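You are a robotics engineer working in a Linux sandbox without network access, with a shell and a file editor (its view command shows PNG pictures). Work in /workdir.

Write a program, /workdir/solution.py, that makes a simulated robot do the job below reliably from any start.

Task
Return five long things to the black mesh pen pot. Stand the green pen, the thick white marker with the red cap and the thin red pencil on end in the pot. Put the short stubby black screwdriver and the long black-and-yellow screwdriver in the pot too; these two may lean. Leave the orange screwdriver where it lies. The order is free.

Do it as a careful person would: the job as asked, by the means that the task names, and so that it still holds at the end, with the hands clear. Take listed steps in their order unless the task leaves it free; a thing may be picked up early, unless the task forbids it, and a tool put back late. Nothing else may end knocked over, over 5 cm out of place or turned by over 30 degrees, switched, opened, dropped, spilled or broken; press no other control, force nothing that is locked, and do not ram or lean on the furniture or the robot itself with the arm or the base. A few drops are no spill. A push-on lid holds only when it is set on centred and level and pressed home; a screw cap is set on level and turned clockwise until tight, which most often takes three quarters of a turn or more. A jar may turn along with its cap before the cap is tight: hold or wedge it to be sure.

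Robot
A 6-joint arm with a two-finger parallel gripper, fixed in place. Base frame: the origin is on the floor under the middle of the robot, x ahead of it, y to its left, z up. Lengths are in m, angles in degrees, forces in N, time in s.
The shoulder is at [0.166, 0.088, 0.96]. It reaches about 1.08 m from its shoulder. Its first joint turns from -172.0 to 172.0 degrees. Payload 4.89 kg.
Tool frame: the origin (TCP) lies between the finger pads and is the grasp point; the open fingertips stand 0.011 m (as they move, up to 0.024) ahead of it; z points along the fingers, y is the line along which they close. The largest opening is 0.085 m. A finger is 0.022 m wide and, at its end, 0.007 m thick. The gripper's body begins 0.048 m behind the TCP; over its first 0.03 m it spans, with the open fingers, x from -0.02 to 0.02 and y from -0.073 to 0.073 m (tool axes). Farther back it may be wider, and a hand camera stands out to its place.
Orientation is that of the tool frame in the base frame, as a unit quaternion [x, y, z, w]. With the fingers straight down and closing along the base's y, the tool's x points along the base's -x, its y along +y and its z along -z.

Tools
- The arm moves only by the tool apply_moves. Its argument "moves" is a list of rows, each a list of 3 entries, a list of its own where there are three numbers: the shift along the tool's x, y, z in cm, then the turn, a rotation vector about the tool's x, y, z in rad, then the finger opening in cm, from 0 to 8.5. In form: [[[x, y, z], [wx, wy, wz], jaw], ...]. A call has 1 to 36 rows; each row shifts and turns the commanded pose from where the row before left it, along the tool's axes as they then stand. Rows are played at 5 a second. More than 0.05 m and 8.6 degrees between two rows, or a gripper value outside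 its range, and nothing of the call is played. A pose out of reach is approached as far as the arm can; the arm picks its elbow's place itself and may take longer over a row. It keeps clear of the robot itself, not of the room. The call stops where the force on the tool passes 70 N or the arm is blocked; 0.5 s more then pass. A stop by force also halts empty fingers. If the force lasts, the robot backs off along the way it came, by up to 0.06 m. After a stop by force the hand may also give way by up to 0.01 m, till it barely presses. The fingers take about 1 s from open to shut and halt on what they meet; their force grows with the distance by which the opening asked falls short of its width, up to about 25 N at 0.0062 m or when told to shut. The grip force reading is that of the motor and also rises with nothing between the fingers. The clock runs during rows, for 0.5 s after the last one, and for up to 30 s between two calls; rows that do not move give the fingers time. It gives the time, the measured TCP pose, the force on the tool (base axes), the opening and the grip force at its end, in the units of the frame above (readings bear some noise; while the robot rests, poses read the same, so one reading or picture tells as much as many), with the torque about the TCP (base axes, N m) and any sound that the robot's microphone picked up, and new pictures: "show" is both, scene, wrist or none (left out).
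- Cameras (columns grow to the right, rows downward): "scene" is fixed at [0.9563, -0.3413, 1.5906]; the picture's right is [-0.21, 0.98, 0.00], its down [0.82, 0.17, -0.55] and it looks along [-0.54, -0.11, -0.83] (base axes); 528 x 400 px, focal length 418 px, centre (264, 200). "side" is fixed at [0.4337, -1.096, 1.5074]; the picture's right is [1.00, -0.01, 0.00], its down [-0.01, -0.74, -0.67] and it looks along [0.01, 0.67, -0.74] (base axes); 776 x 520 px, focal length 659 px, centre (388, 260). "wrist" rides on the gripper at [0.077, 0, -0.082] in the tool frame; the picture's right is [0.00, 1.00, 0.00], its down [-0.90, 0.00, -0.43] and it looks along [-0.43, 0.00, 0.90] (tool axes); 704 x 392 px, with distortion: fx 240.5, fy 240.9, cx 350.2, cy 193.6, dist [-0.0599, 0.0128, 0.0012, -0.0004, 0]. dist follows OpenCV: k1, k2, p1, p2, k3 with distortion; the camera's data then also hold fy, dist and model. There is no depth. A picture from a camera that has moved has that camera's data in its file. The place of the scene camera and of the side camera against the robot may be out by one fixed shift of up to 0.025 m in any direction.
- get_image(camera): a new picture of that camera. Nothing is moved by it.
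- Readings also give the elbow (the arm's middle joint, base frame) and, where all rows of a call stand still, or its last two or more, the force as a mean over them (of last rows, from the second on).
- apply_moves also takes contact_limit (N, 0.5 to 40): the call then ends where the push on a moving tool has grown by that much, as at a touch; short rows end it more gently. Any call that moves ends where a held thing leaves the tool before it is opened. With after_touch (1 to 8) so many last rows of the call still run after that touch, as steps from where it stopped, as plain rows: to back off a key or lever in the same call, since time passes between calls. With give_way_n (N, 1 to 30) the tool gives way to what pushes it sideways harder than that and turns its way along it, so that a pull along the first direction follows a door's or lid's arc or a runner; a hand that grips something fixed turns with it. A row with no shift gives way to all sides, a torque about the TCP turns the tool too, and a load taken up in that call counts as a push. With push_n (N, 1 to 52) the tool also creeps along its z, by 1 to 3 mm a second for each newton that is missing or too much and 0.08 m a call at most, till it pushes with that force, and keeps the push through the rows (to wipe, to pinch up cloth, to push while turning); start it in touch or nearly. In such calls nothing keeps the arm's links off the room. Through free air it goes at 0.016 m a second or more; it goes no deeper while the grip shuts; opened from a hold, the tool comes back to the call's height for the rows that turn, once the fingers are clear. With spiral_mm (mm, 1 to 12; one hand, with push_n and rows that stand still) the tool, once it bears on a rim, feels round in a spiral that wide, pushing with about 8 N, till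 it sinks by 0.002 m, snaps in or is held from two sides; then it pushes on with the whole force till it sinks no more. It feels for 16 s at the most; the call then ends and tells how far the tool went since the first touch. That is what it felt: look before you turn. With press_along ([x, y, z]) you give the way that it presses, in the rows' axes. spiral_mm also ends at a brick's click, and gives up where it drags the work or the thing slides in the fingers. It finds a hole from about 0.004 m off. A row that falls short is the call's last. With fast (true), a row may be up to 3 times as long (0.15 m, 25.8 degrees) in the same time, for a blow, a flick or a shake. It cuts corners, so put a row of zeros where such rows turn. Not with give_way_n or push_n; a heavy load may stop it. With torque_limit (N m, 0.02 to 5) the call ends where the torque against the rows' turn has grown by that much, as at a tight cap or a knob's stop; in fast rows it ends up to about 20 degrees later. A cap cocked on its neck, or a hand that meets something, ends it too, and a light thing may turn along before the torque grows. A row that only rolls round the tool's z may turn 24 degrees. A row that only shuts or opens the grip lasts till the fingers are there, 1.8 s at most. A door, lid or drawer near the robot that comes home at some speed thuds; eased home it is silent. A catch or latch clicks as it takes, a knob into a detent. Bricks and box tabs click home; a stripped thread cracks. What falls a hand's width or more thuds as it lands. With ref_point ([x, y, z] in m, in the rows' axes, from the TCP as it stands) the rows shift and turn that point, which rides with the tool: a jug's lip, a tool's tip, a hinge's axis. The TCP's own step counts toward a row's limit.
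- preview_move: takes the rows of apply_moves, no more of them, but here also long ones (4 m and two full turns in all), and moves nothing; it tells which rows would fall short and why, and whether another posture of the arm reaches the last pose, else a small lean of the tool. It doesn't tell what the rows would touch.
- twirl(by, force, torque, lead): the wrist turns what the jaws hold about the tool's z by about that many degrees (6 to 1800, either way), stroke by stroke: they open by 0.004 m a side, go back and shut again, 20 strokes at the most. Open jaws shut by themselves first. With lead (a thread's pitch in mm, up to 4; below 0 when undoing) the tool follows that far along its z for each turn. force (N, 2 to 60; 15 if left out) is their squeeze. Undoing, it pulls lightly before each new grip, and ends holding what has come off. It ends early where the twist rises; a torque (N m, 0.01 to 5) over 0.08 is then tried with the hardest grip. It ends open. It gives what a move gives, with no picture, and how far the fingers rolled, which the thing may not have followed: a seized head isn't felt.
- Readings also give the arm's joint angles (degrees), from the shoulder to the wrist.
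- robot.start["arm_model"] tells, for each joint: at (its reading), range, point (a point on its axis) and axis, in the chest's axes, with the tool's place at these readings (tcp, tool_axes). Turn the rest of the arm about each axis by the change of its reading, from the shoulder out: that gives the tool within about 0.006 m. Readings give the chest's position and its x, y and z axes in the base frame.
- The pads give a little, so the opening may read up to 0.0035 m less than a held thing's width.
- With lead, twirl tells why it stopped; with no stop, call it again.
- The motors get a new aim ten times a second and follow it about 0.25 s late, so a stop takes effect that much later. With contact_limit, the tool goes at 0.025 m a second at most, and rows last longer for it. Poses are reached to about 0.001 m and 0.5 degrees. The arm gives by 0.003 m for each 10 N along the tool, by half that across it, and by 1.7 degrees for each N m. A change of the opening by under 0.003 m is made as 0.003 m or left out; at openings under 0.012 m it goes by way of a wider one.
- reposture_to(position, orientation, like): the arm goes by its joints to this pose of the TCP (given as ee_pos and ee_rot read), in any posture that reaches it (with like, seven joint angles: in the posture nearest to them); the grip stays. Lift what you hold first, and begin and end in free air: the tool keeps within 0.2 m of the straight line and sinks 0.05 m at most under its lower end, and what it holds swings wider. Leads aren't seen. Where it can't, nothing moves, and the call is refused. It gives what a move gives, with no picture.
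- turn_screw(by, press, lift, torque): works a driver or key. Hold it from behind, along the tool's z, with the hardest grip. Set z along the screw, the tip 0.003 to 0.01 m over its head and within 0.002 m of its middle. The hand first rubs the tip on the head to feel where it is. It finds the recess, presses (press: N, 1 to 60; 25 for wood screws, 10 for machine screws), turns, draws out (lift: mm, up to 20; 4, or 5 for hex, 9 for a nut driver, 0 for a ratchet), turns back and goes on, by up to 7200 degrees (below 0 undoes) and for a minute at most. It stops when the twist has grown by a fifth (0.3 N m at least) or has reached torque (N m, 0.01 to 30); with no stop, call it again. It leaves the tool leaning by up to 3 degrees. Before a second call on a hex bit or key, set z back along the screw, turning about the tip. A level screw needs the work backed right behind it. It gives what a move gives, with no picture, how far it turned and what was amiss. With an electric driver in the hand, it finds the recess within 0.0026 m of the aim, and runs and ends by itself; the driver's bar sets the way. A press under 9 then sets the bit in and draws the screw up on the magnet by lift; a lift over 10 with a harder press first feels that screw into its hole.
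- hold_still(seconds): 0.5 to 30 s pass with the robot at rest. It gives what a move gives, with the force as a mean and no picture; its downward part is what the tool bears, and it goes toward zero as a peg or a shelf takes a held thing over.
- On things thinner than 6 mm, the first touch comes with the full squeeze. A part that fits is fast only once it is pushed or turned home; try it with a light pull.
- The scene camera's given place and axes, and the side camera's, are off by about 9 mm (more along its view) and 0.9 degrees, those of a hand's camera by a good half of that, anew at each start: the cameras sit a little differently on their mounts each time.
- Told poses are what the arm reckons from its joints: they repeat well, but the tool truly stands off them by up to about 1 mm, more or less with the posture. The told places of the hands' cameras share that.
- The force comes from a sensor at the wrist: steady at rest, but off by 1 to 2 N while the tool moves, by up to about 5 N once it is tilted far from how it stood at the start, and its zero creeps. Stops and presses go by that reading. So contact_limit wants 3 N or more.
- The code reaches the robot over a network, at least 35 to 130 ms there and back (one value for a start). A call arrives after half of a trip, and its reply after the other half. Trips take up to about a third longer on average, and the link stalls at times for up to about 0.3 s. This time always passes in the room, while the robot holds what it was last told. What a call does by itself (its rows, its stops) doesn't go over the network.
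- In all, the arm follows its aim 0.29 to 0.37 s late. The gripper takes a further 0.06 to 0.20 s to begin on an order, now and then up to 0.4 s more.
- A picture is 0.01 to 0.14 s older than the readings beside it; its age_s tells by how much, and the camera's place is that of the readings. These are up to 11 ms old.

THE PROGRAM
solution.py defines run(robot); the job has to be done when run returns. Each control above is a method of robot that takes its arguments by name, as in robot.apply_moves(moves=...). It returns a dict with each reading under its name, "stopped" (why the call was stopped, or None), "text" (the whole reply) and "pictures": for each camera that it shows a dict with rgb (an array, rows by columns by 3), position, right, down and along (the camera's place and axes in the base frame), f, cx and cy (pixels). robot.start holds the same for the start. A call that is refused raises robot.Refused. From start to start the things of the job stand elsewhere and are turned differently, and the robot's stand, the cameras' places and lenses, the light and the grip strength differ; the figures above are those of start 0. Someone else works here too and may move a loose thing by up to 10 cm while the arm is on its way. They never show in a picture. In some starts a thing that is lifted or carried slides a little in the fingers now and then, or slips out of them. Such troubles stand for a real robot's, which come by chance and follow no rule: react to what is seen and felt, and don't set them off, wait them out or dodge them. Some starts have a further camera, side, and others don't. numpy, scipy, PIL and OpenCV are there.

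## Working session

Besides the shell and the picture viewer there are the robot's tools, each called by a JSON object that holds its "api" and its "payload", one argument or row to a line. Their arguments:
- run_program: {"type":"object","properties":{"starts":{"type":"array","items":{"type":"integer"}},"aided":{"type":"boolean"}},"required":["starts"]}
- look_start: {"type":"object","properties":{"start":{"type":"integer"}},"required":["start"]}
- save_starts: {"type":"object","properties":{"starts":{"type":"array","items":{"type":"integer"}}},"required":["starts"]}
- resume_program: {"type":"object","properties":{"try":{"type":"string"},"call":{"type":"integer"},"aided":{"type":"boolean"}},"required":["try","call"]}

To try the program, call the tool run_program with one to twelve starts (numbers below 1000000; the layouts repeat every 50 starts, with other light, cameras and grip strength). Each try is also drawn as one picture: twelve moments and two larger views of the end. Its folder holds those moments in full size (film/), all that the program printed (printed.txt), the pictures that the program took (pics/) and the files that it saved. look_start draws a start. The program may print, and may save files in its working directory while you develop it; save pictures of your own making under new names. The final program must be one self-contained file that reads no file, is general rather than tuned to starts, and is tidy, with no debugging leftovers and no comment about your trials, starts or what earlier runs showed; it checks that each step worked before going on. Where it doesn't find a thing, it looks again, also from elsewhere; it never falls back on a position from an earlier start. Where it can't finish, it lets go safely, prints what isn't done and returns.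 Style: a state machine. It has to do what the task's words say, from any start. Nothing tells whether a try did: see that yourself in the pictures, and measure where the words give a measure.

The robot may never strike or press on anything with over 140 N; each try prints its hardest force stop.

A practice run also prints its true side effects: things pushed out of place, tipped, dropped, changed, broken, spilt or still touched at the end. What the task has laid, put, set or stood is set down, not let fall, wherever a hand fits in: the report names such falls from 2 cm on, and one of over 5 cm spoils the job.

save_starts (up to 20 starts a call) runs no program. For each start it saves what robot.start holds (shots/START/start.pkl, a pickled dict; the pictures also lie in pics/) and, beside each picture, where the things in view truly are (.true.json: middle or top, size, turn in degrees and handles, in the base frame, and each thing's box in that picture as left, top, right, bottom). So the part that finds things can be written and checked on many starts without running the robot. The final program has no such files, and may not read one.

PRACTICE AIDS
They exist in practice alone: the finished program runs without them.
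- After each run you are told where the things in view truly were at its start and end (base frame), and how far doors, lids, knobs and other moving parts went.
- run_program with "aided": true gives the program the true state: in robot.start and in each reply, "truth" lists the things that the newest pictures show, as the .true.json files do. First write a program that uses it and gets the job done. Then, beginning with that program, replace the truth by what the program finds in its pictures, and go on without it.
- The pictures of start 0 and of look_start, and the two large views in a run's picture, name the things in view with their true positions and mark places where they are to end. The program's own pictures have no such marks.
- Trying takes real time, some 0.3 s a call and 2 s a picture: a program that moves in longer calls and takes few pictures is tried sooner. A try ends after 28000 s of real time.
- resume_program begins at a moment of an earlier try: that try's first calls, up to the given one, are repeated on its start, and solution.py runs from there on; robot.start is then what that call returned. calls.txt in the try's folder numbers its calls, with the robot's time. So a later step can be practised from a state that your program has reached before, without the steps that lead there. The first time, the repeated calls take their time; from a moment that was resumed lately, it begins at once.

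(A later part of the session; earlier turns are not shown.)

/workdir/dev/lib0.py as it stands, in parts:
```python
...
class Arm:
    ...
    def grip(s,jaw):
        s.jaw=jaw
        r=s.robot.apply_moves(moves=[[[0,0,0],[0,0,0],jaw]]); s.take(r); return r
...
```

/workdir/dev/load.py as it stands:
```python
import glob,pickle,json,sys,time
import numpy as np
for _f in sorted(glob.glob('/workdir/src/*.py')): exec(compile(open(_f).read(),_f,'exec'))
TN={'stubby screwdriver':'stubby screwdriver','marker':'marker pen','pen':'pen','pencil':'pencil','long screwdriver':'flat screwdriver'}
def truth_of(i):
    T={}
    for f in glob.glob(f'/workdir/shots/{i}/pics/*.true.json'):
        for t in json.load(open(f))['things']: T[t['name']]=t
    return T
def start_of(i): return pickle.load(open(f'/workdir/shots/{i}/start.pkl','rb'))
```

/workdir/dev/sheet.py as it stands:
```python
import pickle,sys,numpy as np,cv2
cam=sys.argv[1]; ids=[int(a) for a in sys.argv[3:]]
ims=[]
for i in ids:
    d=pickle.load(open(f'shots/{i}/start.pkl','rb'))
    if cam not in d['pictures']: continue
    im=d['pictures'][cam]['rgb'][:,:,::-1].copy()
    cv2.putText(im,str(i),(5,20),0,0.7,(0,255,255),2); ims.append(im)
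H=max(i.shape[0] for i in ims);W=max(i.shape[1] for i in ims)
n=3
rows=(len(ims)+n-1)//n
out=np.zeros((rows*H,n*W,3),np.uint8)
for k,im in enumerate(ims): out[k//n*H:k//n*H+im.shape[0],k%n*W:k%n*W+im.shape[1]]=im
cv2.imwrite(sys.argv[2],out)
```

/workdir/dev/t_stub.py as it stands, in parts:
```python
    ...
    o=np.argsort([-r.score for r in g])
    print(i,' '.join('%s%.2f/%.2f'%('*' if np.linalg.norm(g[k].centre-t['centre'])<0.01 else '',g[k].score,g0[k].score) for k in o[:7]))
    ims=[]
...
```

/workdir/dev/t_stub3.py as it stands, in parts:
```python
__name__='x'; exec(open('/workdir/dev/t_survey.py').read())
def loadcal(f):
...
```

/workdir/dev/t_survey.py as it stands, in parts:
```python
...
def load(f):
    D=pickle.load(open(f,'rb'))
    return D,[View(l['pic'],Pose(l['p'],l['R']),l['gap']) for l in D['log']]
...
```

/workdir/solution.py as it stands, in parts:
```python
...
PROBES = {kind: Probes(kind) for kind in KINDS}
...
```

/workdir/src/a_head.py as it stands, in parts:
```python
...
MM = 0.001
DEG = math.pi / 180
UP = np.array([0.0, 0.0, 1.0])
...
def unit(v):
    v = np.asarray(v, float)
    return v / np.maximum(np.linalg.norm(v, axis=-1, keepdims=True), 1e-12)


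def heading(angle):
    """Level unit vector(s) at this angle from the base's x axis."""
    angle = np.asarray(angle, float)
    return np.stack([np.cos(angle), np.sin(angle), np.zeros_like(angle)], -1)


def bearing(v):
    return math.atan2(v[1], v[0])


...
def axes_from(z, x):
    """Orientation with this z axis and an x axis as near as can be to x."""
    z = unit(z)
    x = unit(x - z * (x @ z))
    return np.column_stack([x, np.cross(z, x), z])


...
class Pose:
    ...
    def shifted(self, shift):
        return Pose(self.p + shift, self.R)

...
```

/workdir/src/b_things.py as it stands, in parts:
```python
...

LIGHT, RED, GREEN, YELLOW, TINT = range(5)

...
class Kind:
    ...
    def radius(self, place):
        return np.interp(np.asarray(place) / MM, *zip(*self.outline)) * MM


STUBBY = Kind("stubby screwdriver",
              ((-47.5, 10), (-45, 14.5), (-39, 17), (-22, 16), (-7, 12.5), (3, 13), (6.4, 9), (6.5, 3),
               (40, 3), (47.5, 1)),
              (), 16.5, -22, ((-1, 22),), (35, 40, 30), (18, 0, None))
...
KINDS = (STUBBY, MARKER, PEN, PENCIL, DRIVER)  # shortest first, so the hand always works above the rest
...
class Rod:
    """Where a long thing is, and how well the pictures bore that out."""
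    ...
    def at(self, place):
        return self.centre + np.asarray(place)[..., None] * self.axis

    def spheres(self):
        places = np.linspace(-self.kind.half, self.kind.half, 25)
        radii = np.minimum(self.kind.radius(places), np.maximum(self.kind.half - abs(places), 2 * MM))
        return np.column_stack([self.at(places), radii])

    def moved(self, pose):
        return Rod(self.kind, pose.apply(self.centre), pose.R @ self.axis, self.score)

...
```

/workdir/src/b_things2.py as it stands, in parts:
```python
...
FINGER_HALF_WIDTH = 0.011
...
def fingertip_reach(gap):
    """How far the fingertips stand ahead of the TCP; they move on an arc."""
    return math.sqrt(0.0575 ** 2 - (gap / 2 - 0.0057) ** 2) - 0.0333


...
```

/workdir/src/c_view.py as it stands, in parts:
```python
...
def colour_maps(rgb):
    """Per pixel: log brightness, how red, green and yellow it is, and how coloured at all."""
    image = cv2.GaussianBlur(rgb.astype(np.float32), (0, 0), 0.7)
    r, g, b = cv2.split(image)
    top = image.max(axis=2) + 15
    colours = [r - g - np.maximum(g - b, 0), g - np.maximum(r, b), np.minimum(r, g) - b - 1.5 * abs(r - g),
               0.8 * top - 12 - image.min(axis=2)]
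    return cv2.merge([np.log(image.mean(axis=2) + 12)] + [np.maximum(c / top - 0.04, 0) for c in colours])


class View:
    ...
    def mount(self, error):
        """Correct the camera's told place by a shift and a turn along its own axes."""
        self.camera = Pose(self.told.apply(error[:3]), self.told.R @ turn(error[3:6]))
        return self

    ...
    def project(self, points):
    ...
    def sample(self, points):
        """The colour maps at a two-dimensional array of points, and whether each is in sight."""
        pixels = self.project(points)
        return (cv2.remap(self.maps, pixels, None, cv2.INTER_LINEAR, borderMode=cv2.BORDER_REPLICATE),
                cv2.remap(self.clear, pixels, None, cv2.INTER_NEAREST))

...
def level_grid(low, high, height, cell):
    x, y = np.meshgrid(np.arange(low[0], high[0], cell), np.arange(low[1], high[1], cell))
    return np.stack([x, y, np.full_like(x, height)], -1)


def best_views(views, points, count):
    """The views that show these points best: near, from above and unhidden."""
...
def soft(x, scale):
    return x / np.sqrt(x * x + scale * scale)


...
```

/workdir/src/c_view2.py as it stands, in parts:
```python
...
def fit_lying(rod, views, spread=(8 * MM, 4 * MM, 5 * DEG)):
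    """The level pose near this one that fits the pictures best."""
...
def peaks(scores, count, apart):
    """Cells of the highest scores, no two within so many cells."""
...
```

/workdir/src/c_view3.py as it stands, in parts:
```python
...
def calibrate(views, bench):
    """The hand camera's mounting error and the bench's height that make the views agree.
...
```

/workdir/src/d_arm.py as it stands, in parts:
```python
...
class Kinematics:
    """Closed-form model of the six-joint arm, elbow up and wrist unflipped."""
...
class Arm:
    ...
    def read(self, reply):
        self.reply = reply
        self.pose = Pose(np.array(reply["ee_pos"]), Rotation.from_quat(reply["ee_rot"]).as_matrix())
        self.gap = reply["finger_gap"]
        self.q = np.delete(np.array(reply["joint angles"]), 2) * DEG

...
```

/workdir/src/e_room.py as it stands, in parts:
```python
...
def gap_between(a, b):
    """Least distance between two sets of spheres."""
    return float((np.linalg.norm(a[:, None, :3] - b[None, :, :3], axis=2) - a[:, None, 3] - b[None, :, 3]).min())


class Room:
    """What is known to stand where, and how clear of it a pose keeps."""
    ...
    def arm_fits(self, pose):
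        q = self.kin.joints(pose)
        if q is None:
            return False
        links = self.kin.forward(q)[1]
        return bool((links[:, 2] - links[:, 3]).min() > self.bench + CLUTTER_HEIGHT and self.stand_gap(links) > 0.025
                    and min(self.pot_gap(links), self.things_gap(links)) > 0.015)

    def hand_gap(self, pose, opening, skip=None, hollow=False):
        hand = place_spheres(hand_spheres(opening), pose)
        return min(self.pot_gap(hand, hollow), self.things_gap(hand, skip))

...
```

View /workdir/dev/a.png

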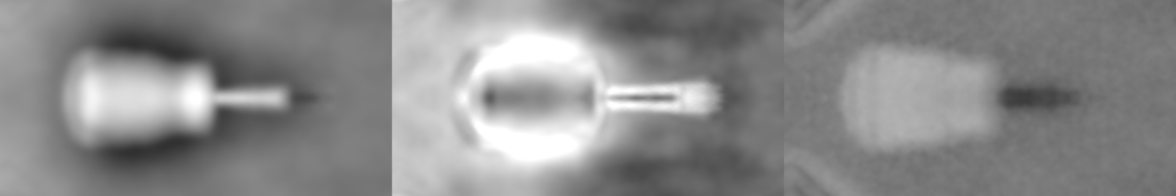

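```bash
cd /workdir && python3 - <<'EOF'
import re
p='src/b_things.py'; s=open(p).read()
s=s.replace("LIGHT, RED, GREEN, YELLOW, TINT = range(5)","LIGHT, RED, GREEN, YELLOW, TINT, WARM = range(6)")
open(p,'w').write(s)
p='src/c_view.py'; s=open(p).read()
s=s.replace('''    """Per pixel: log brightness, how red, green and yellow it is, and how coloured at all."""''','''    """Per pixel: log brightness, how red, green and yellow it is, how coloured at all, and how warm a grey."""''')
s=s.replace('''    return cv2.merge([np.log(image.mean(axis=2) + 12)] + [np.maximum(c / top - 0.04, 0) for c in colours])''','''    warmth = cv2.GaussianBlur(np.log((r + 12) / (b + 12)), (0, 0), 0.8)
    return cv2.merge([np.log(image.mean(axis=2) + 12)] + [np.maximum(c / top - 0.04, 0) for c in colours] + [warmth])''')
open(p,'w').write(s)
EOF
cat > dev/t_stub4.py <<'EOF'
__name__='x'; exec(open('/workdir/dev/t_survey.py').read())
def loadcal(f):
    import os
    D,views=load(f); i=int(f.split('start')[1].split('/')[0]); T=truth_of(i%50)
    cf=f.replace('log.pkl','cal.pkl')
    if not os.path.exists(cf): pickle.dump(calibrate(views,0.75),open(cf,'wb'))
    m,bench,n=pickle.load(open(cf,'rb'))
    for v in views: v.mount(m)
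    return D,views,T,bench,i
class Likeness:
    def __init__(self, kind):
        s, w = (a.ravel() * MM for a in np.meshgrid(np.arange(-62.5, 61, 2.5), np.arange(-25, 26, 2.5)))
        keep = (abs(w) < 13 * MM) | (s < 20 * MM)
        s, w = s[keep], w[keep]
        places = np.linspace(-kind.half, kind.half, 96)
        radii = kind.radius(places)
        def outside(part):
            return np.hypot(s[:, None] - places[part], np.maximum(abs(w)[:, None] - radii[part], 0)).min(axis=1)
        thick = radii > 5 * MM
        off = outside(thick)
        handle = off < 0.6 * MM
        bright = outside(~thick & (places < 36 * MM)) < 0.6 * MM
        tip = outside(places > 36 * MM) < 0.6 * MM
        across = np.minimum(abs(w) / kind.radius(s), 1)
        light = np.where(handle, 0.4 - 0.5 * across ** 2, -0.3 * np.exp(-off / (14 * MM)))
        light = np.where(bright & ~handle, 0.35 - 0.4 * across ** 2, np.where(tip, -0.25, light))
        warm = 1.0 * handle - 1.0 * (bright & ~handle)
        self.at = np.column_stack([s, np.zeros_like(s), w])
        self.pattern = np.column_stack([light, warm])
        self.trend = np.column_stack([np.ones_like(s), s / 0.05, w / 0.05])
    def parts(self, views, centres, axes, reach):
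        total = seen = 0
        for view in views:
            side = unit(np.cross(axes, view.camera.p - centres))
            frames = np.stack([axes, np.cross(side, axes), side], axis=1)
            values, clear = view.sample(centres[:, None] + self.at @ frames)
            keep = clear.mean(axis=0) > 0.8
            if keep.mean() < 0.3: continue
            basis = np.linalg.qr(self.trend[keep])[0]
            def flat(x): return x - (x @ basis) @ basis.T
            out=[]
            for k,(m,noise) in enumerate(((LIGHT,0.04),(WARM,0.008))):
                x=flat(values[:,keep,m]); p=unit(flat(self.pattern[keep,k]))
                out.append(x@p/np.sqrt((x*x).sum(axis=1)+keep.sum()*noise**2))
            out.append(soft(values[:,keep,TINT],0.15).mean(axis=1))
            wt=keep.mean()*(1.05-(axes[0]@unit(view.camera.p-centres[0]))**2)**2
            total=total+wt*np.array(out); seen+=wt
        return total/(seen+0.1) if seen else np.zeros((3,len(centres)))
    def score(self,*a):
        p=self.parts(*a); return (p[0]+p[1])*0.6-0.6*p[2]
PROBES[STUBBY]=Likeness(STUBBY)
def guesses_by_warmth(kind, views, bench, low, high):
    cell=3*MM
    grid=level_grid(low,high,bench+kind.rest*MM,cell)
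    total=weights=0
    for view in views:
        maps,clear=view.sample(grid)
        clear=cv2.erode(clear,np.ones((3,3)))*(maps[...,TINT]<0.12)
        def blur(x,size): return cv2.GaussianBlur(x*clear,(0,0),size/cell)/(cv2.GaussianBlur(clear,(0,0),size/cell)+1e-3)
        weight=clear*unit(view.camera.p-grid)[...,2].astype(np.float32)**4
        total=total+weight*soft(maps[...,WARM]-blur(maps[...,WARM],25*MM),0.03); weights=weights+weight
    warm=total/(weights+0.2)
    warm=cv2.GaussianBlur(warm,(0,0),8*MM/cell)
    angles=np.arange(0,360,10)*DEG; out=[]
    for c in peaks(warm,25,9):
        vs=best_views(views,grid[c][None],2)
        axes=heading(angles); centres=grid[c]-kind.balance*MM*axes
        sc=PROBES[kind].score(vs,centres,axes,3); b=int(np.argmax(sc))
        out.append(Rod(kind,centres[b],axes[b],float(sc[b])))
    return out
rows=[]
for f in sorted(glob.glob(sys.argv[1])):
    D,views,T,bench,i=loadcal(f); lo,hi=D['centre']-0.55,D['centre']+0.55; t=T['stubby screwdriver']; t0=time.time()
    g0=guesses_by_warmth(STUBBY,views,bench,lo,hi)
    rank=[k for k,r in enumerate(g0) if np.linalg.norm(r.centre-t['centre'])<0.02]
    g0=sorted(g0,key=lambda r:-r.score)[:5]; t1=time.time()
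    g=[fit_lying(r,views) for r in g0]
    o=np.argsort([-r.score for r in g]); b=g[o[0]]; u=heading(t['yaw']*DEG); e=(b.centre-t['centre'])*1000
    print(i,rank,' '.join('%s%.2f/%.2f'%('*' if np.linalg.norm(g[k].centre-t['centre'])<0.01 else '',g[k].score,g0[k].score) for k in o[:4]),'| %.1f %.1f %.1f'%(e@u,e@np.cross(UP,u),(bearing(b.axis)/DEG-t['yaw']+180)%360-180),PROBES[STUBBY].parts(best_views(views,b.spheres()[:,:3],4),b.centre[None],b.axis[None],1).ravel().round(2),'%.1f %.1f'%(t1-t0,time.time()-t1))
EOF
python3 dev/t_stub4.py 'runs/006_start*/log.pkl'
```

```text
0 [2] 0.66/0.61 0.58/0.57 0.57/0.50 0.47/0.51 | -95.4 369.2 42.8 [0.68 0.43 0.  ] 0.2 1.4
1 [1] *0.79/0.80 0.74/0.68 0.74/0.54 0.56/0.51 | 2.7 0.6 -3.3 [0.66 0.67 0.  ] 0.2 1.2
2 [0] *0.84/0.66 0.69/0.54 0.59/0.67 0.46/0.49 | 0.3 -2.0 3.7 [0.76 0.64 0.  ] 0.2 1.3
3 [1] 0.75/0.73 *0.60/0.62 0.56/0.47 0.39/0.51 | 59.0 -178.3 129.6 [0.7  0.55 0.  ] 0.3 1.4
4 [2] 0.68/0.67 0.62/0.58 0.57/0.49 0.55/0.52 | -62.2 475.2 58.6 [0.68 0.45 0.  ] 0.3 1.2
5 [2] 0.64/0.57 *0.63/0.66 0.60/0.54 0.59/0.53 | 65.8 417.8 56.3 [0.65 0.43 0.  ] 0.3 1.2
6 [] 0.79/0.49 0.78/0.59 0.74/0.67 0.52/0.50 | -44.1 -0.2 175.1 [0.63 0.68 0.  ] 0.3 1.5
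7 [0] *0.87/0.80 0.77/0.72 0.72/0.53 0.57/0.52 | 2.7 1.6 5.3 [0.75 0.7  0.  ] 0.3 1.5
8 [] 0.73/0.70 0.65/0.57 0.57/0.55 0.53/0.52 | -37.6 159.4 29.1 [0.7  0.52 0.  ] 0.3 1.4
9 [2] 0.71/0.58 0.70/0.70 0.62/0.56 0.58/0.55 | -72.6 436.5 99.2 [0.7  0.49 0.  ] 0.3 1.5
```

```bash
cd /workdir && cat >> dev/t_stub4.py <<'EOF'
    ims=[]
    tr=fit_lying(Rod(STUBBY,np.array(t['centre']),u),views,(2*MM,2*MM,3*DEG))
    for r in [tr]+[g[k] for k in o[:4]]:
        v=best_views(views,r.spheres()[:,:3],1)
        s,w=np.meshgrid(np.arange(-70,70,.7),np.arange(-35,35,.7))
        P=r.centre+(s[...,None]*r.axis+w[...,None]*np.cross(r.axis,UP))*MM
        im=cv2.remap(D['log'][views.index(v[0])]['pic']['rgb'][:,:,::-1].copy(),v[0].project(P),None,1) if v else np.zeros(P.shape,np.uint8)
        cv2.putText(im,'%.2f'%r.score,(2,12),0,0.45,(0,255,255),1); ims.append(im)
    rows.append(np.hstack(ims))
cv2.imwrite('dev/a.png',np.vstack(rows))
EOF
python3 dev/t_stub4.py 'runs/006_start*/log.pkl' >/dev/null
```

```text
(no output)
```

View /workdir/dev/a.png

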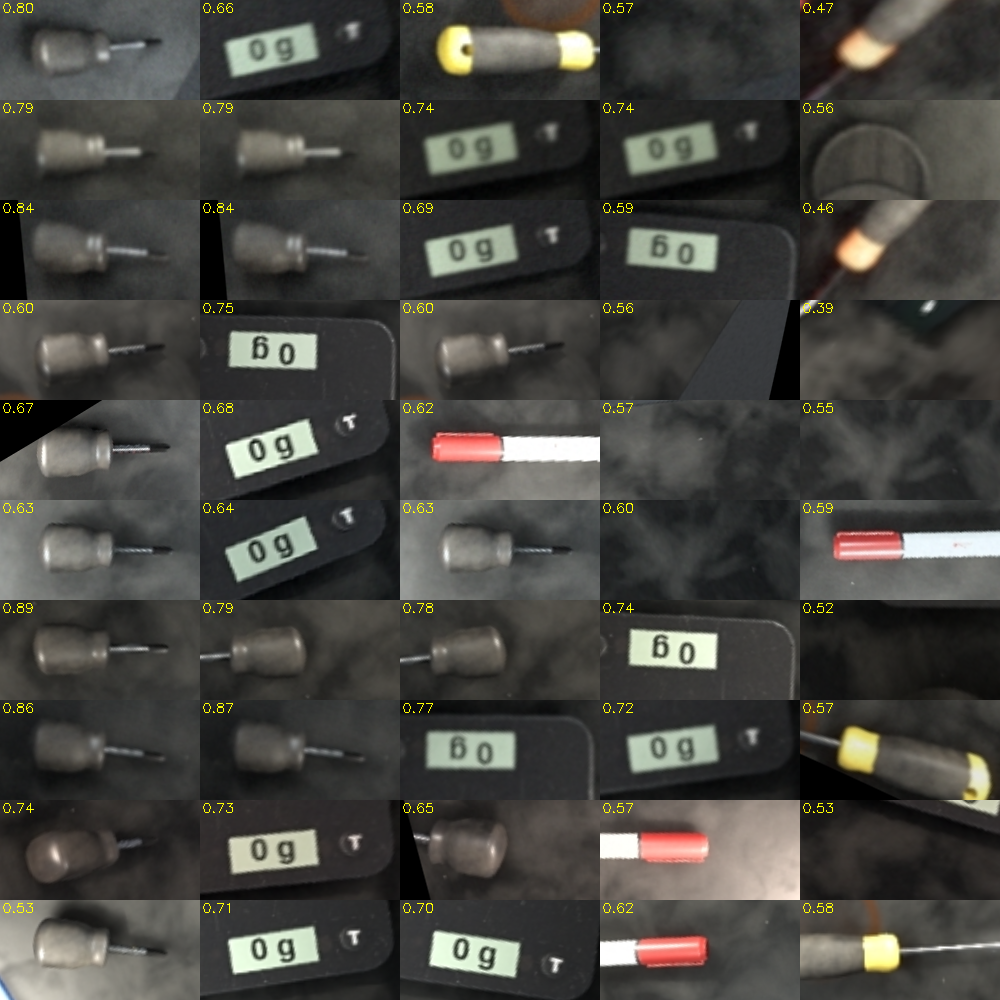

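```bash
cd /workdir && cat > dev/t_spread.py <<'EOF'
exec(open('/workdir/dev/load.py').read())
R=[]
for i in range(40):
    T=truth_of(i); pot=np.array(T['pen pot']['centre'][:2]); P=np.array([T[TN[k.name]]['centre'][:2] for k in KINDS])
    c=(P[1:].min(0)+P[1:].max(0))/2
    d=start_of(i); base=Kinematics(d).base[:2]
    rods=[Rod(k,np.array(T[TN[k.name]]['centre']),heading(T[TN[k.name]]['yaw']*DEG)) for k in KINDS]
    gp=min(gap_between(a.spheres(),b.spheres()) for a,b in itertools.combinations(rods,2))
    gpot=min((np.linalg.norm(r.spheres()[:,:2]-pot,axis=1)-r.spheres()[:,3]).min()-0.04 for r in rods)
    R.append(np.r_[np.linalg.norm(P-pot,axis=1),np.linalg.norm(P[0]-c),np.linalg.norm(pot-c),np.linalg.norm(pot-base),np.linalg.norm(P-base,axis=1).min(),np.linalg.norm(P-base,axis=1).max(),gp,gpot])
R=np.array(R); np.set_printoptions(precision=3,suppress=True,linewidth=150)
print('5x dist to pot | stubby-c, pot-c, pot-base, min/max thing-base, gap things, gap pot')
for q in (0,10,50,90,100): print(q,np.percentile(R,q,axis=0))
EOF
python3 dev/t_spread.py
```

```text
5x dist to pot | stubby-c, pot-c, pot-base, min/max thing-base, gap things, gap pot
0 [0.113 0.073 0.261 0.143 0.091 0.046 0.126 0.656 0.358 0.678 0.018 0.021]
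10 [0.165 0.213 0.306 0.194 0.11  0.104 0.177 0.72  0.415 0.752 0.029 0.03 ]
50 [0.313 0.418 0.472 0.294 0.166 0.212 0.3   0.795 0.527 0.823 0.046 0.079]
90 [0.398 0.543 0.616 0.433 0.253 0.381 0.376 0.877 0.594 0.932 0.075 0.125]
100 [0.451 0.565 0.669 0.479 0.284 0.419 0.439 0.94  0.662 0.976 0.124 0.182]
```

```bash
cd /workdir && python3 dev/sheet.py scene dev/a.png 1 2 5 8 11 14 && python3 - <<'EOF'
exec(open('/workdir/dev/load.py').read())
import collections
H=collections.defaultdict(list)
for i in range(40):
    T=truth_of(i); P=np.array([T[TN[k.name]]['centre'][:2] for k in KINDS]+[T['pen pot']['centre'][:2]])
    for n,t in T.items():
        if 'size' in t and 'centre' in t: H[n].append((t['centre'][2]+t['size'][2]/2-0.75,np.linalg.norm(P-t['centre'][:2],axis=1).min()))
for n,h in H.items():
    h=np.array(h); print(n,len(h),'top %.3f'%h[:,0].max(),'nearest %.2f'%h[:,1].min())
EOF
```

```text
pen 40 top 0.010 nearest 0.00
pen pot 40 top 0.098 nearest 0.00
marker pen 40 top 0.018 nearest 0.00
pencil 40 top 0.008 nearest 0.00
stubby screwdriver 40 top 0.032 nearest 0.00
flat screwdriver 40 top 0.030 nearest 0.00
memory card 2 top 0.002 nearest 0.23
nut 11 top 0.022 nearest 0.30
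steel parts dish 9 top 0.042 nearest 0.33
parts scale 11 top 0.018 nearest 0.16
mug 1 top 0.095 nearest 0.55
lid 1 top 0.216 nearest 0.63
water bottle 1 top 0.213 nearest 0.63
```

View /workdir/dev/a.png

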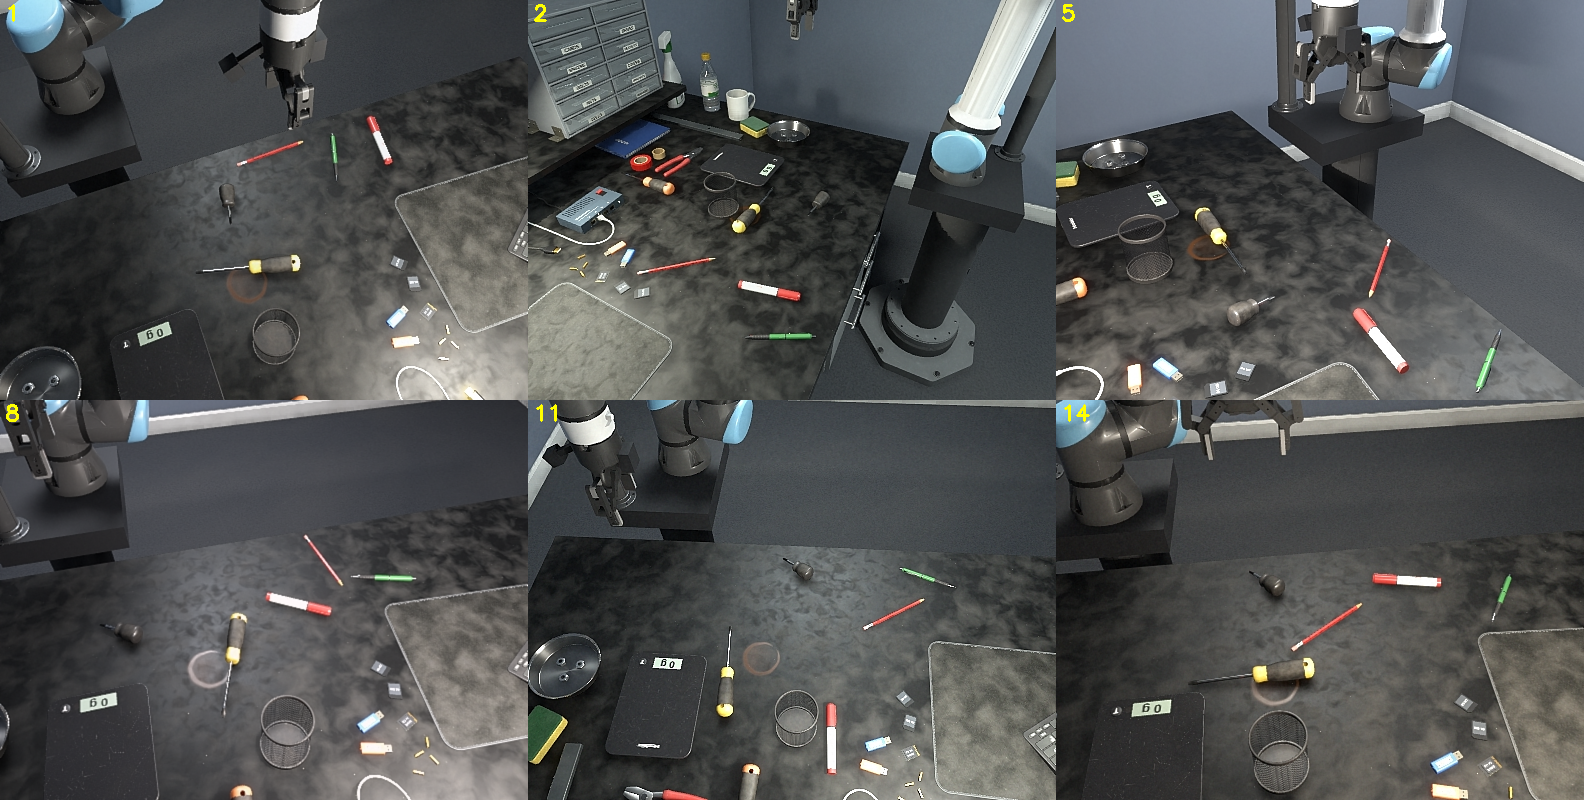

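```bash
cd /workdir && grep -E "^     T|^[a-z]+ [a-z]* ?[0-9]{2} -?1 |foot" runs/004_start0/printed.txt | cut -c1-330 | tail -42
```

```text
   want foot [ 0.46656705 -0.66380267  0.903     ] centre [ 0.46656705 -0.66380267  0.974     ]
   foot [-0.01739412 -0.00926062  0.00550884]
     T {'name': 'pen', 'centre': [0.458, -0.672, 0.824], 'size': [0.142, 0.012, 0.01], 'yaw': 177.0, 'tilt': 94, 'foot_top_z': [0.753, 0.895]}
     T {'name': 'pen pot', 'centre': [0.475, -0.648, 0.799], 'size': [0.08, 0.08, 0.098], 'yaw': 56.0, 'tilt': 0, 'foot_top_z': [0.75, 0.848]}
     T {'name': 'pen', 'centre': [0.463, -0.649, 0.814], 'size': [0.142, 0.012, 0.01], 'yaw': 123.0, 'tilt': 119, 'foot_top_z': [0.751, 0.877]}
     T {'name': 'pen pot', 'centre': [0.475, -0.648, 0.799], 'size': [0.08, 0.08, 0.098], 'yaw': 56.0, 'tilt': 0, 'foot_top_z': [0.75, 0.848]}
     T {'name': 'marker pen', 'centre': [0.474, -0.632, 0.819], 'size': [0.135, 0.02, 0.018], 'yaw': -44.0, 'tilt': 110, 'foot_top_z': [0.752, 0.886]}
     T {'name': 'pencil', 'centre': [0.613, -0.593, 0.754], 'size': [0.172, 0.008, 0.008], 'yaw': 117.0, 'tilt': 0, 'foot_top_z': [0.75, 0.758]}
     T {'name': 'stubby screwdriver', 'centre': [0.417, -0.391, 0.766], 'size': [0.095, 0.036, 0.033], 'yaw': 125.0, 'tilt': 0, 'foot_top_z': [0.75, 0.783], 'handles': [[0.432, -0.412, 0.766]]}
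     T {'name': 'flat screwdriver', 'centre': [0.335, -0.665, 0.765], 'size': [0.214, 0.034, 0.031], 'yaw': -100.0, 'tilt': 0, 'foot_top_z': [0.75, 0.781], 'handles': [[0.345, -0.606, 0.765]]}
pencil 45 -1 50
     T {'name': 'pencil', 'centre': [0.612, -0.594, 0.952], 'size': [0.172, 0.008, 0.008], 'yaw': 117.0, 'tilt': 0, 'foot_top_z': [0.948, 0.956]}
     T {'name': 'pencil', 'centre': [0.464, -0.647, 0.988], 'size': [0.172, 0.008, 0.008], 'yaw': -15.0, 'tilt': 89, 'foot_top_z': [0.902, 1.074]}
   want foot [ 0.46528504 -0.64694662  0.903     ] centre [ 0.46528504 -0.64694662  0.989     ]
   foot [-0.01896299  0.00674471  0.0017229 ]
     T {'name': 'pen pot', 'centre': [0.475, -0.648, 0.799], 'size': [0.08, 0.08, 0.098], 'yaw': 56.0, 'tilt': 0, 'foot_top_z': [0.75, 0.848]}
     T {'name': 'pencil', 'centre': [0.457, -0.651, 0.838], 'size': [0.172, 0.008, 0.008], 'yaw': 134.0, 'tilt': 104, 'foot_top_z': [0.754, 0.923]}
     T {'name': 'pen', 'centre': [0.467, -0.647, 0.813], 'size': [0.142, 0.012, 0.01], 'yaw': 132.0, 'tilt': 122, 'foot_top_z': [0.751, 0.875]}
     T {'name': 'pen pot', 'centre': [0.475, -0.648, 0.799], 'size': [0.08, 0.08, 0.098], 'yaw': 56.0, 'tilt': 0, 'foot_top_z': [0.75, 0.848]}
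     T {'name': 'marker pen', 'centre': [0.478, -0.635, 0.816], 'size': [0.135, 0.02, 0.018], 'yaw': -44.0, 'tilt': 114, 'foot_top_z': [0.751, 0.881]}
     T {'name': 'pencil', 'centre': [0.454, -0.644, 0.828], 'size': [0.172, 0.008, 0.008], 'yaw': 128.0, 'tilt': 118, 'foot_top_z': [0.753, 0.904]}
     T {'name': 'stubby screwdriver', 'centre': [0.417, -0.391, 0.766], 'size': [0.095, 0.036, 0.033], 'yaw': 125.0, 'tilt': 0, 'foot_top_z': [0.75, 0.783], 'handles': [[0.432, -0.412, 0.766]]}
     T {'name': 'flat screwdriver', 'centre': [0.335, -0.665, 0.765], 'size': [0.214, 0.034, 0.031], 'yaw': -100.0, 'tilt': 0, 'foot_top_z': [0.75, 0.781], 'handles': [[0.345, -0.606, 0.765]]}
flat screwdriver 45 1 -52
     T {'name': 'flat screwdriver', 'centre': [0.335, -0.665, 0.965], 'size': [0.214, 0.034, 0.031], 'yaw': -100.0, 'tilt': 0, 'foot_top_z': [0.95, 0.981], 'handles': [[0.345, -0.606, 0.965]]}
     T {'name': 'flat screwdriver', 'centre': [0.479, -0.64, 1.01], 'size': [0.214, 0.034, 0.031], 'yaw': -126.0, 'tilt': 90, 'foot_top_z': [0.903, 1.118], 'handles': [[0.48, -0.641, 1.071]]}
   want foot [ 0.47936142 -0.64079078  0.903     ] centre [ 0.47936142 -0.64079078  1.01      ]
   foot [-0.00527359  0.01328375 -0.00446838]
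     T {'name': 'pen pot', 'centre': [0.476, -0.654, 0.799], 'size': [0.08, 0.08, 0.098], 'yaw': 60.0, 'tilt': 0, 'foot_top_z': [0.75, 0.848]}
     T {'name': 'flat screwdriver', 'centre': [0.475, -0.634, 0.854], 'size': [0.214, 0.034, 0.031], 'yaw': -77.0, 'tilt': 107, 'foot_top_z': [0.746, 0.961], 'handles': [[0.471, -0.616, 0.911]]}
     T {'name': 'pen', 'centre': [0.463, -0.661, 0.814], 'size': [0.142, 0.012, 0.01], 'yaw': 141.0, 'tilt': 123, 'foot_top_z': [0.752, 0.877]}
     T {'name': 'pen pot', 'centre': [0.476, -0.654, 0.799], 'size': [0.08, 0.08, 0.098], 'yaw': 60.0, 'tilt': 0, 'foot_top_z': [0.75, 0.848]}
     T {'name': 'marker pen', 'centre': [0.474, -0.638, 0.818], 'size': [0.135, 0.02, 0.018], 'yaw': -20.0, 'tilt': 107, 'foot_top_z': [0.751, 0.884]}
     T {'name': 'pencil', 'centre': [0.496, -0.673, 0.832], 'size': [0.172, 0.008, 0.008], 'yaw': 15.0, 'tilt': 64, 'foot_top_z': [0.753, 0.911]}
     T {'name': 'stubby screwdriver', 'centre': [0.417, -0.391, 0.766], 'size': [0.095, 0.036, 0.033], 'yaw': 125.0, 'tilt': 0, 'foot_top_z': [0.75, 0.783], 'handles': [[0.432, -0.412, 0.766]]}
     T {'name': 'flat screwdriver', 'centre': [0.476, -0.63, 0.85], 'size': [0.214, 0.034, 0.031], 'yaw': -77.0, 'tilt': 111, 'foot_top_z': [0.745, 0.956], 'handles': [[0.471, -0.609, 0.907]]}
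     T {'name': 'pen', 'centre': [0.463, -0.661, 0.814], 'size': [0.142, 0.012, 0.01], 'yaw': 141.0, 'tilt': 123, 'foot_top_z': [0.752, 0.877]}
     T {'name': 'pen pot', 'centre': [0.476, -0.654, 0.799], 'size': [0.08, 0.08, 0.098], 'yaw': 60.0, 'tilt': 0, 'foot_top_z': [0.75, 0.848]}
     T {'name': 'marker pen', 'centre': [0.474, -0.638, 0.818], 'size': [0.135, 0.02, 0.018], 'yaw': -20.0, 'tilt': 107, 'foot_top_z': [0.751, 0.884]}
     T {'name': 'pencil', 'centre': [0.496, -0.673, 0.832], 'size': [0.172, 0.008, 0.008], 'yaw': 15.0, 'tilt': 64, 'foot_top_z': [0.753, 0.911]}
     T {'name': 'stubby screwdriver', 'centre': [0.417, -0.391, 0.766], 'size': [0.095, 0.036, 0.033], 'yaw': 125.0, 'tilt': 0, 'foot_top_z': [0.75, 0.783], 'handles': [[0.432, -0.412, 0.766]]}
     T {'name': 'flat screwdriver', 'centre': [0.476, -0.63, 0.85], 'size': [0.214, 0.034, 0.031], 'yaw': -77.0, 'tilt': 111, 'foot_top_z': [0.745, 0.956], 'handles': [[0.471, -0.609, 0.907]]}
```

```bash
cd /workdir && ls runs/004_start0/pics | grep wrist.png | tr '\n' ' ' && python3 - <<'EOF'
import cv2,glob,numpy as np
f=sorted(glob.glob('/workdir/runs/004_start0/pics/*wrist.png'))
f=[x for x in f if not x.endswith('000_wrist.png')]
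print(len(f))
ims=[cv2.imread(x) for x in f[12:18]]
cv2.imwrite('/workdir/dev/a.png',np.vstack([np.hstack(ims[i:i+2]) for i in (0,2,4)]))
EOF
```

```text
000_wrist.png 004_wrist.png 007_wrist.png 010_wrist.png 014_wrist.png 020_wrist.png 026_wrist.png 031_wrist.png 037_wrist.png 040_wrist.png 043_wrist.png 050_wrist.png 056_wrist.png 061_wrist.png 067_wrist.png 070_wrist.png 074_wrist.png 080_wrist.png 086_wrist.png 091_wrist.png 097_wrist.png 099_wrist.png 103_wrist.png 109_wrist.png 115_wrist.png 119_wrist.png 123_wrist.png 125_wrist.png 129_wrist.png 135_wrist.png 140_wrist.png 30
```

View /workdir/dev/a.png

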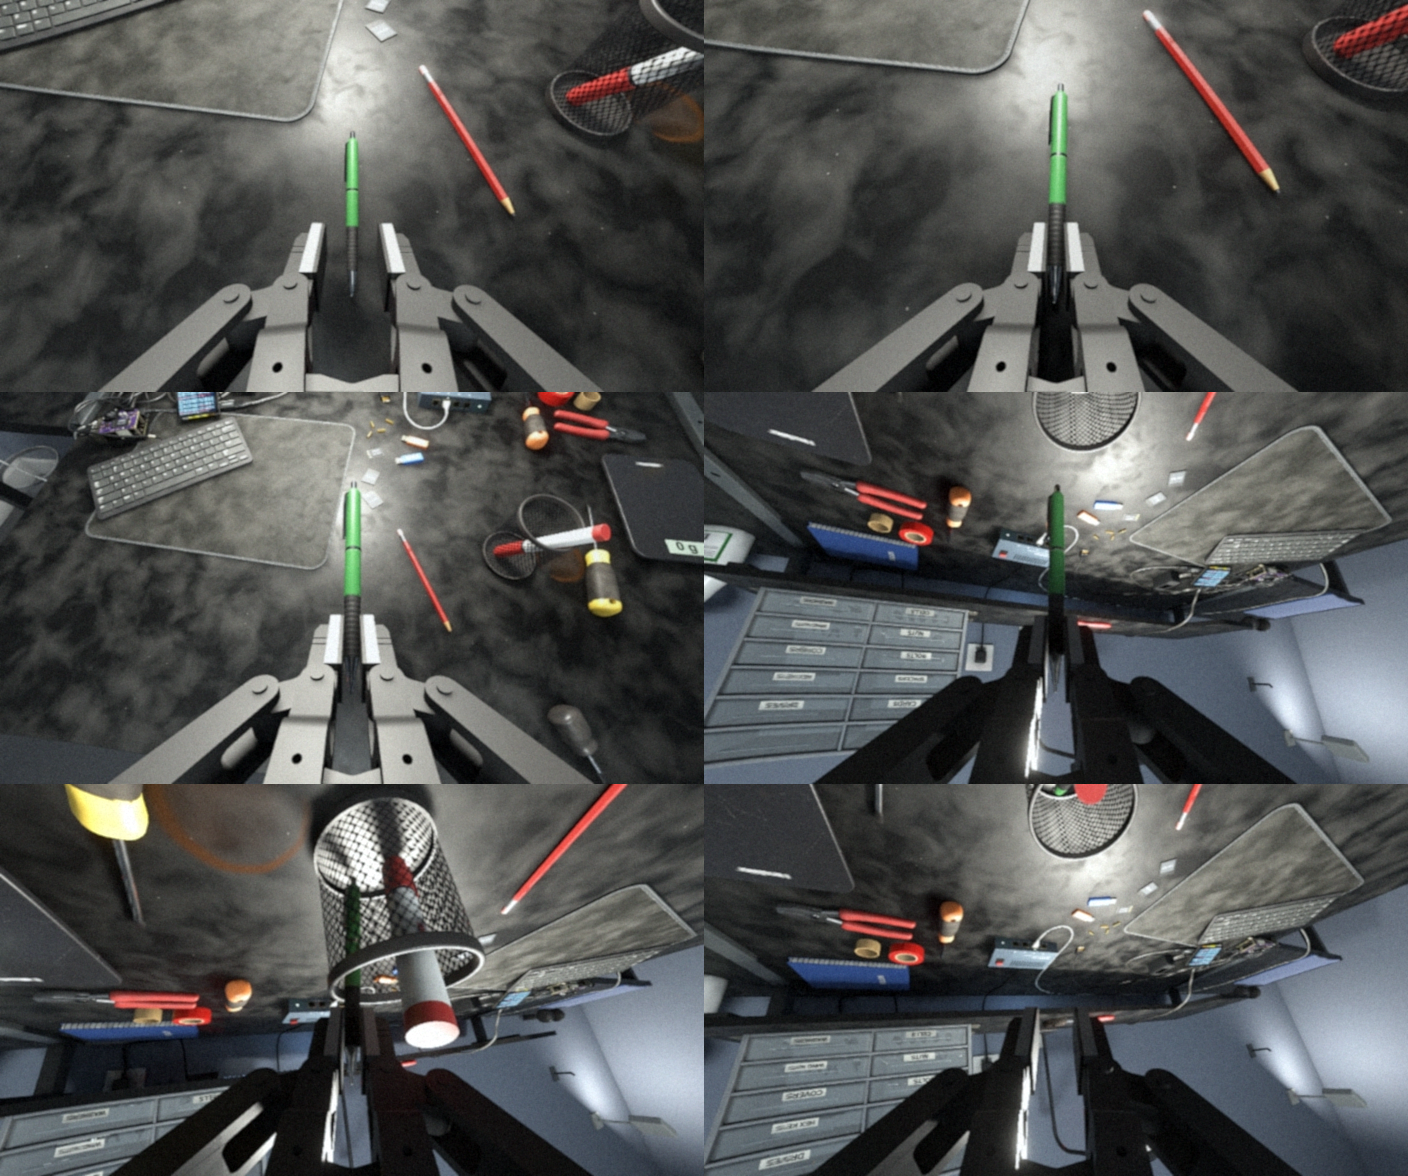

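```bash
cd /workdir && cat > src/f_plan.py <<'EOF'
# ---------------------------------------------------------------- planning a grip

HOVER = 0.045  # the last look at a lying thing is taken this far above its grip
RAISED = 0.13


@dataclass
class Grip:
    """A way to take a lying thing. foot is the end that goes into the pot first, or 0 if it is only moved."""
    foot: int
    place: float
    slant: float
    way: int  # the end that the fingers point to and the camera looks over

    def width(self, kind):
        return 2 * float(kind.radius(self.place + np.array([-12, 0, 12]) * MM).max())

    def opening(self, kind):
        return self.width(kind) + 0.018

    def pose(self, rod, bench):
        along, c, s = self.way * rod.axis, math.cos(self.slant), math.sin(self.slant)
        R = axes_from(c * along - s * UP, s * along + c * UP)
        tips = rod.at(self.place)
        tips[2] = bench + max(rod.kind.rest * MM - 0.012, 0.7 * MM) + FINGER_HALF_WIDTH * c
        return Pose(tips - fingertip_reach(self.width(rod.kind)) * R[:, 2], R)


def grip_gap(room, rod, grip):
    """How clear of other things the hand stays on its way down to this grip; negative if it can't get there."""
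    pose = grip.pose(rod, room.bench)
    if not all(room.arm_fits(pose.shifted(rise * UP)) for rise in (0, HOVER, RAISED)):
        return -1.0
    return min(room.hand_gap(pose.shifted(rise * UP), grip.opening(rod.kind), rod.kind)
               for rise in np.arange(0, RAISED, 0.015))


def potting_grips(kind):
    return [Grip(foot, place * MM, slant * DEG, foot) for slant in kind.slants for foot, place in kind.grips]


def moving_grips(kind):
    return [Grip(0, kind.balance * MM, slant * DEG, way) for slant in (90, 75, 60, 45) for way in (1, -1)]


EOF
cat > dev/t_grips.py <<'EOF'
exec(open('/workdir/dev/load.py').read())
for i in range(40):
    T=truth_of(i); d=start_of(i); kin=Kinematics(d); room=Room(kin)
    room.pot=np.array(T['pen pot']['centre']); room.pot[2]=0.75
    for k in KINDS:
        t=T[TN[k.name]]; c=np.array(t['centre']); c[2]=0.75+k.rest*MM
        room.lying[k]=Rod(k,c,heading(t['yaw']*DEG))
    s=''
    for k in KINDS:
        r=room.lying[k]; ok=[(g,grip_gap(room,r,g)) for g in potting_grips(k)]
        good=[g for g,x in ok if x>0.005]
        s+=' | '+('%d%+d'%(round(good[0].slant/DEG),good[0].foot) if good else 'NONE %.0f mv%d'%(1000*max(x for g,x in ok),sum(grip_gap(room,r,g)>0.005 for g in moving_grips(k))))
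    print(i,s)
EOF
python3 dev/t_grips.py
```

```text
0  | NONE -1000 mv8 | 45+1 | 45-1 | 45-1 | 45+1
1  | 35-1 | 45-1 | 45-1 | 45-1 | 45+1
2  | 35-1 | 45-1 | 45+1 | NONE -1000 mv2 | 45+1
3  | 35-1 | 45+1 | 45-1 | 45-1 | 65+1
4  | 40-1 | 75+1 | 45-1 | 45-1 | 45+1
5  | NONE -1000 mv6 | 45-1 | 45-1 | 45-1 | 45+1
6  | NONE -1000 mv7 | 45-1 | 45-1 | 45-1 | 45+1
7  | 35-1 | 45-1 | 45-1 | 45-1 | 75+1
8  | 35-1 | 45+1 | 45-1 | 45-1 | 45+1
9  | 35-1 | 45-1 | 45+1 | 45-1 | 45+1
10  | 35-1 | 45-1 | 45-1 | 45-1 | 45+1
11  | NONE -1000 mv8 | 45-1 | 45+1 | 45-1 | 55+1
12  | 35-1 | 45+1 | 45+1 | 55-1 | 45+1
13  | NONE -1000 mv8 | NONE -1000 mv1 | 45-1 | 45-1 | NONE -1000 mv5
14  | NONE -1000 mv6 | 45-1 | 45-1 | 45-1 | 45+1
15  | NONE -1000 mv7 | 45+1 | 45+1 | 45-1 | 45+1
16  | 35-1 | 45-1 | 45-1 | 45-1 | NONE -12 mv2
17  | 35-1 | 45-1 | NONE -1000 mv2 | 45+1 | 45+1
18  | NONE -1000 mv4 | 45+1 | 45+1 | 45-1 | NONE -3 mv5
19  | 35-1 | 45-1 | 55+1 | 45+1 | 75+1
20  | 35-1 | 45-1 | 45-1 | 45-1 | 55+1
21  | 35-1 | 45-1 | 45+1 | 45-1 | 45+1
22  | 35-1 | 45-1 | 45-1 | 45-1 | NONE -1000 mv3
23  | NONE -1000 mv8 | 45-1 | 45-1 | 45-1 | 45+1
24  | 35-1 | 45-1 | 45+1 | 45-1 | NONE -1000 mv4
25  | NONE -1000 mv2 | 45-1 | 45-1 | 45-1 | 55+1
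26  | NONE -1000 mv8 | 45-1 | 45-1 | 45-1 | NONE -5 mv2
27  | 35-1 | 45-1 | 45-1 | 45-1 | 45+1
28  | 35-1 | 45-1 | 45+1 | 45-1 | 45+1
29  | NONE -1000 mv8 | 45-1 | NONE -1000 mv1 | 45-1 | NONE 2 mv6
30  | 35-1 | 45-1 | 45+1 | 45-1 | 45+1
31  | 40-1 | 45-1 | 45-1 | 45-1 | 45+1
32  | NONE -1000 mv7 | 45-1 | 45+1 | 45-1 | 75+1
33  | 35-1 | 45-1 | 45-1 | 45+1 | 65+1
34  | 35-1 | 45-1 | 45+1 | 45-1 | NONE -11 mv5
35  | 35-1 | 45+1 | 45-1 | 45-1 | 45+1
36  | 35-1 | 45+1 | 45-1 | 55-1 | 45+1
37  | 35-1 | 55-1 | 45+1 | 45-1 | 45+1
38  | NONE -1000 mv6 | 45-1 | 45-1 | 45+1 | 55+1
39  | NONE -1000 mv4 | 45-1 | 45-1 | 45-1 | 45+1
```

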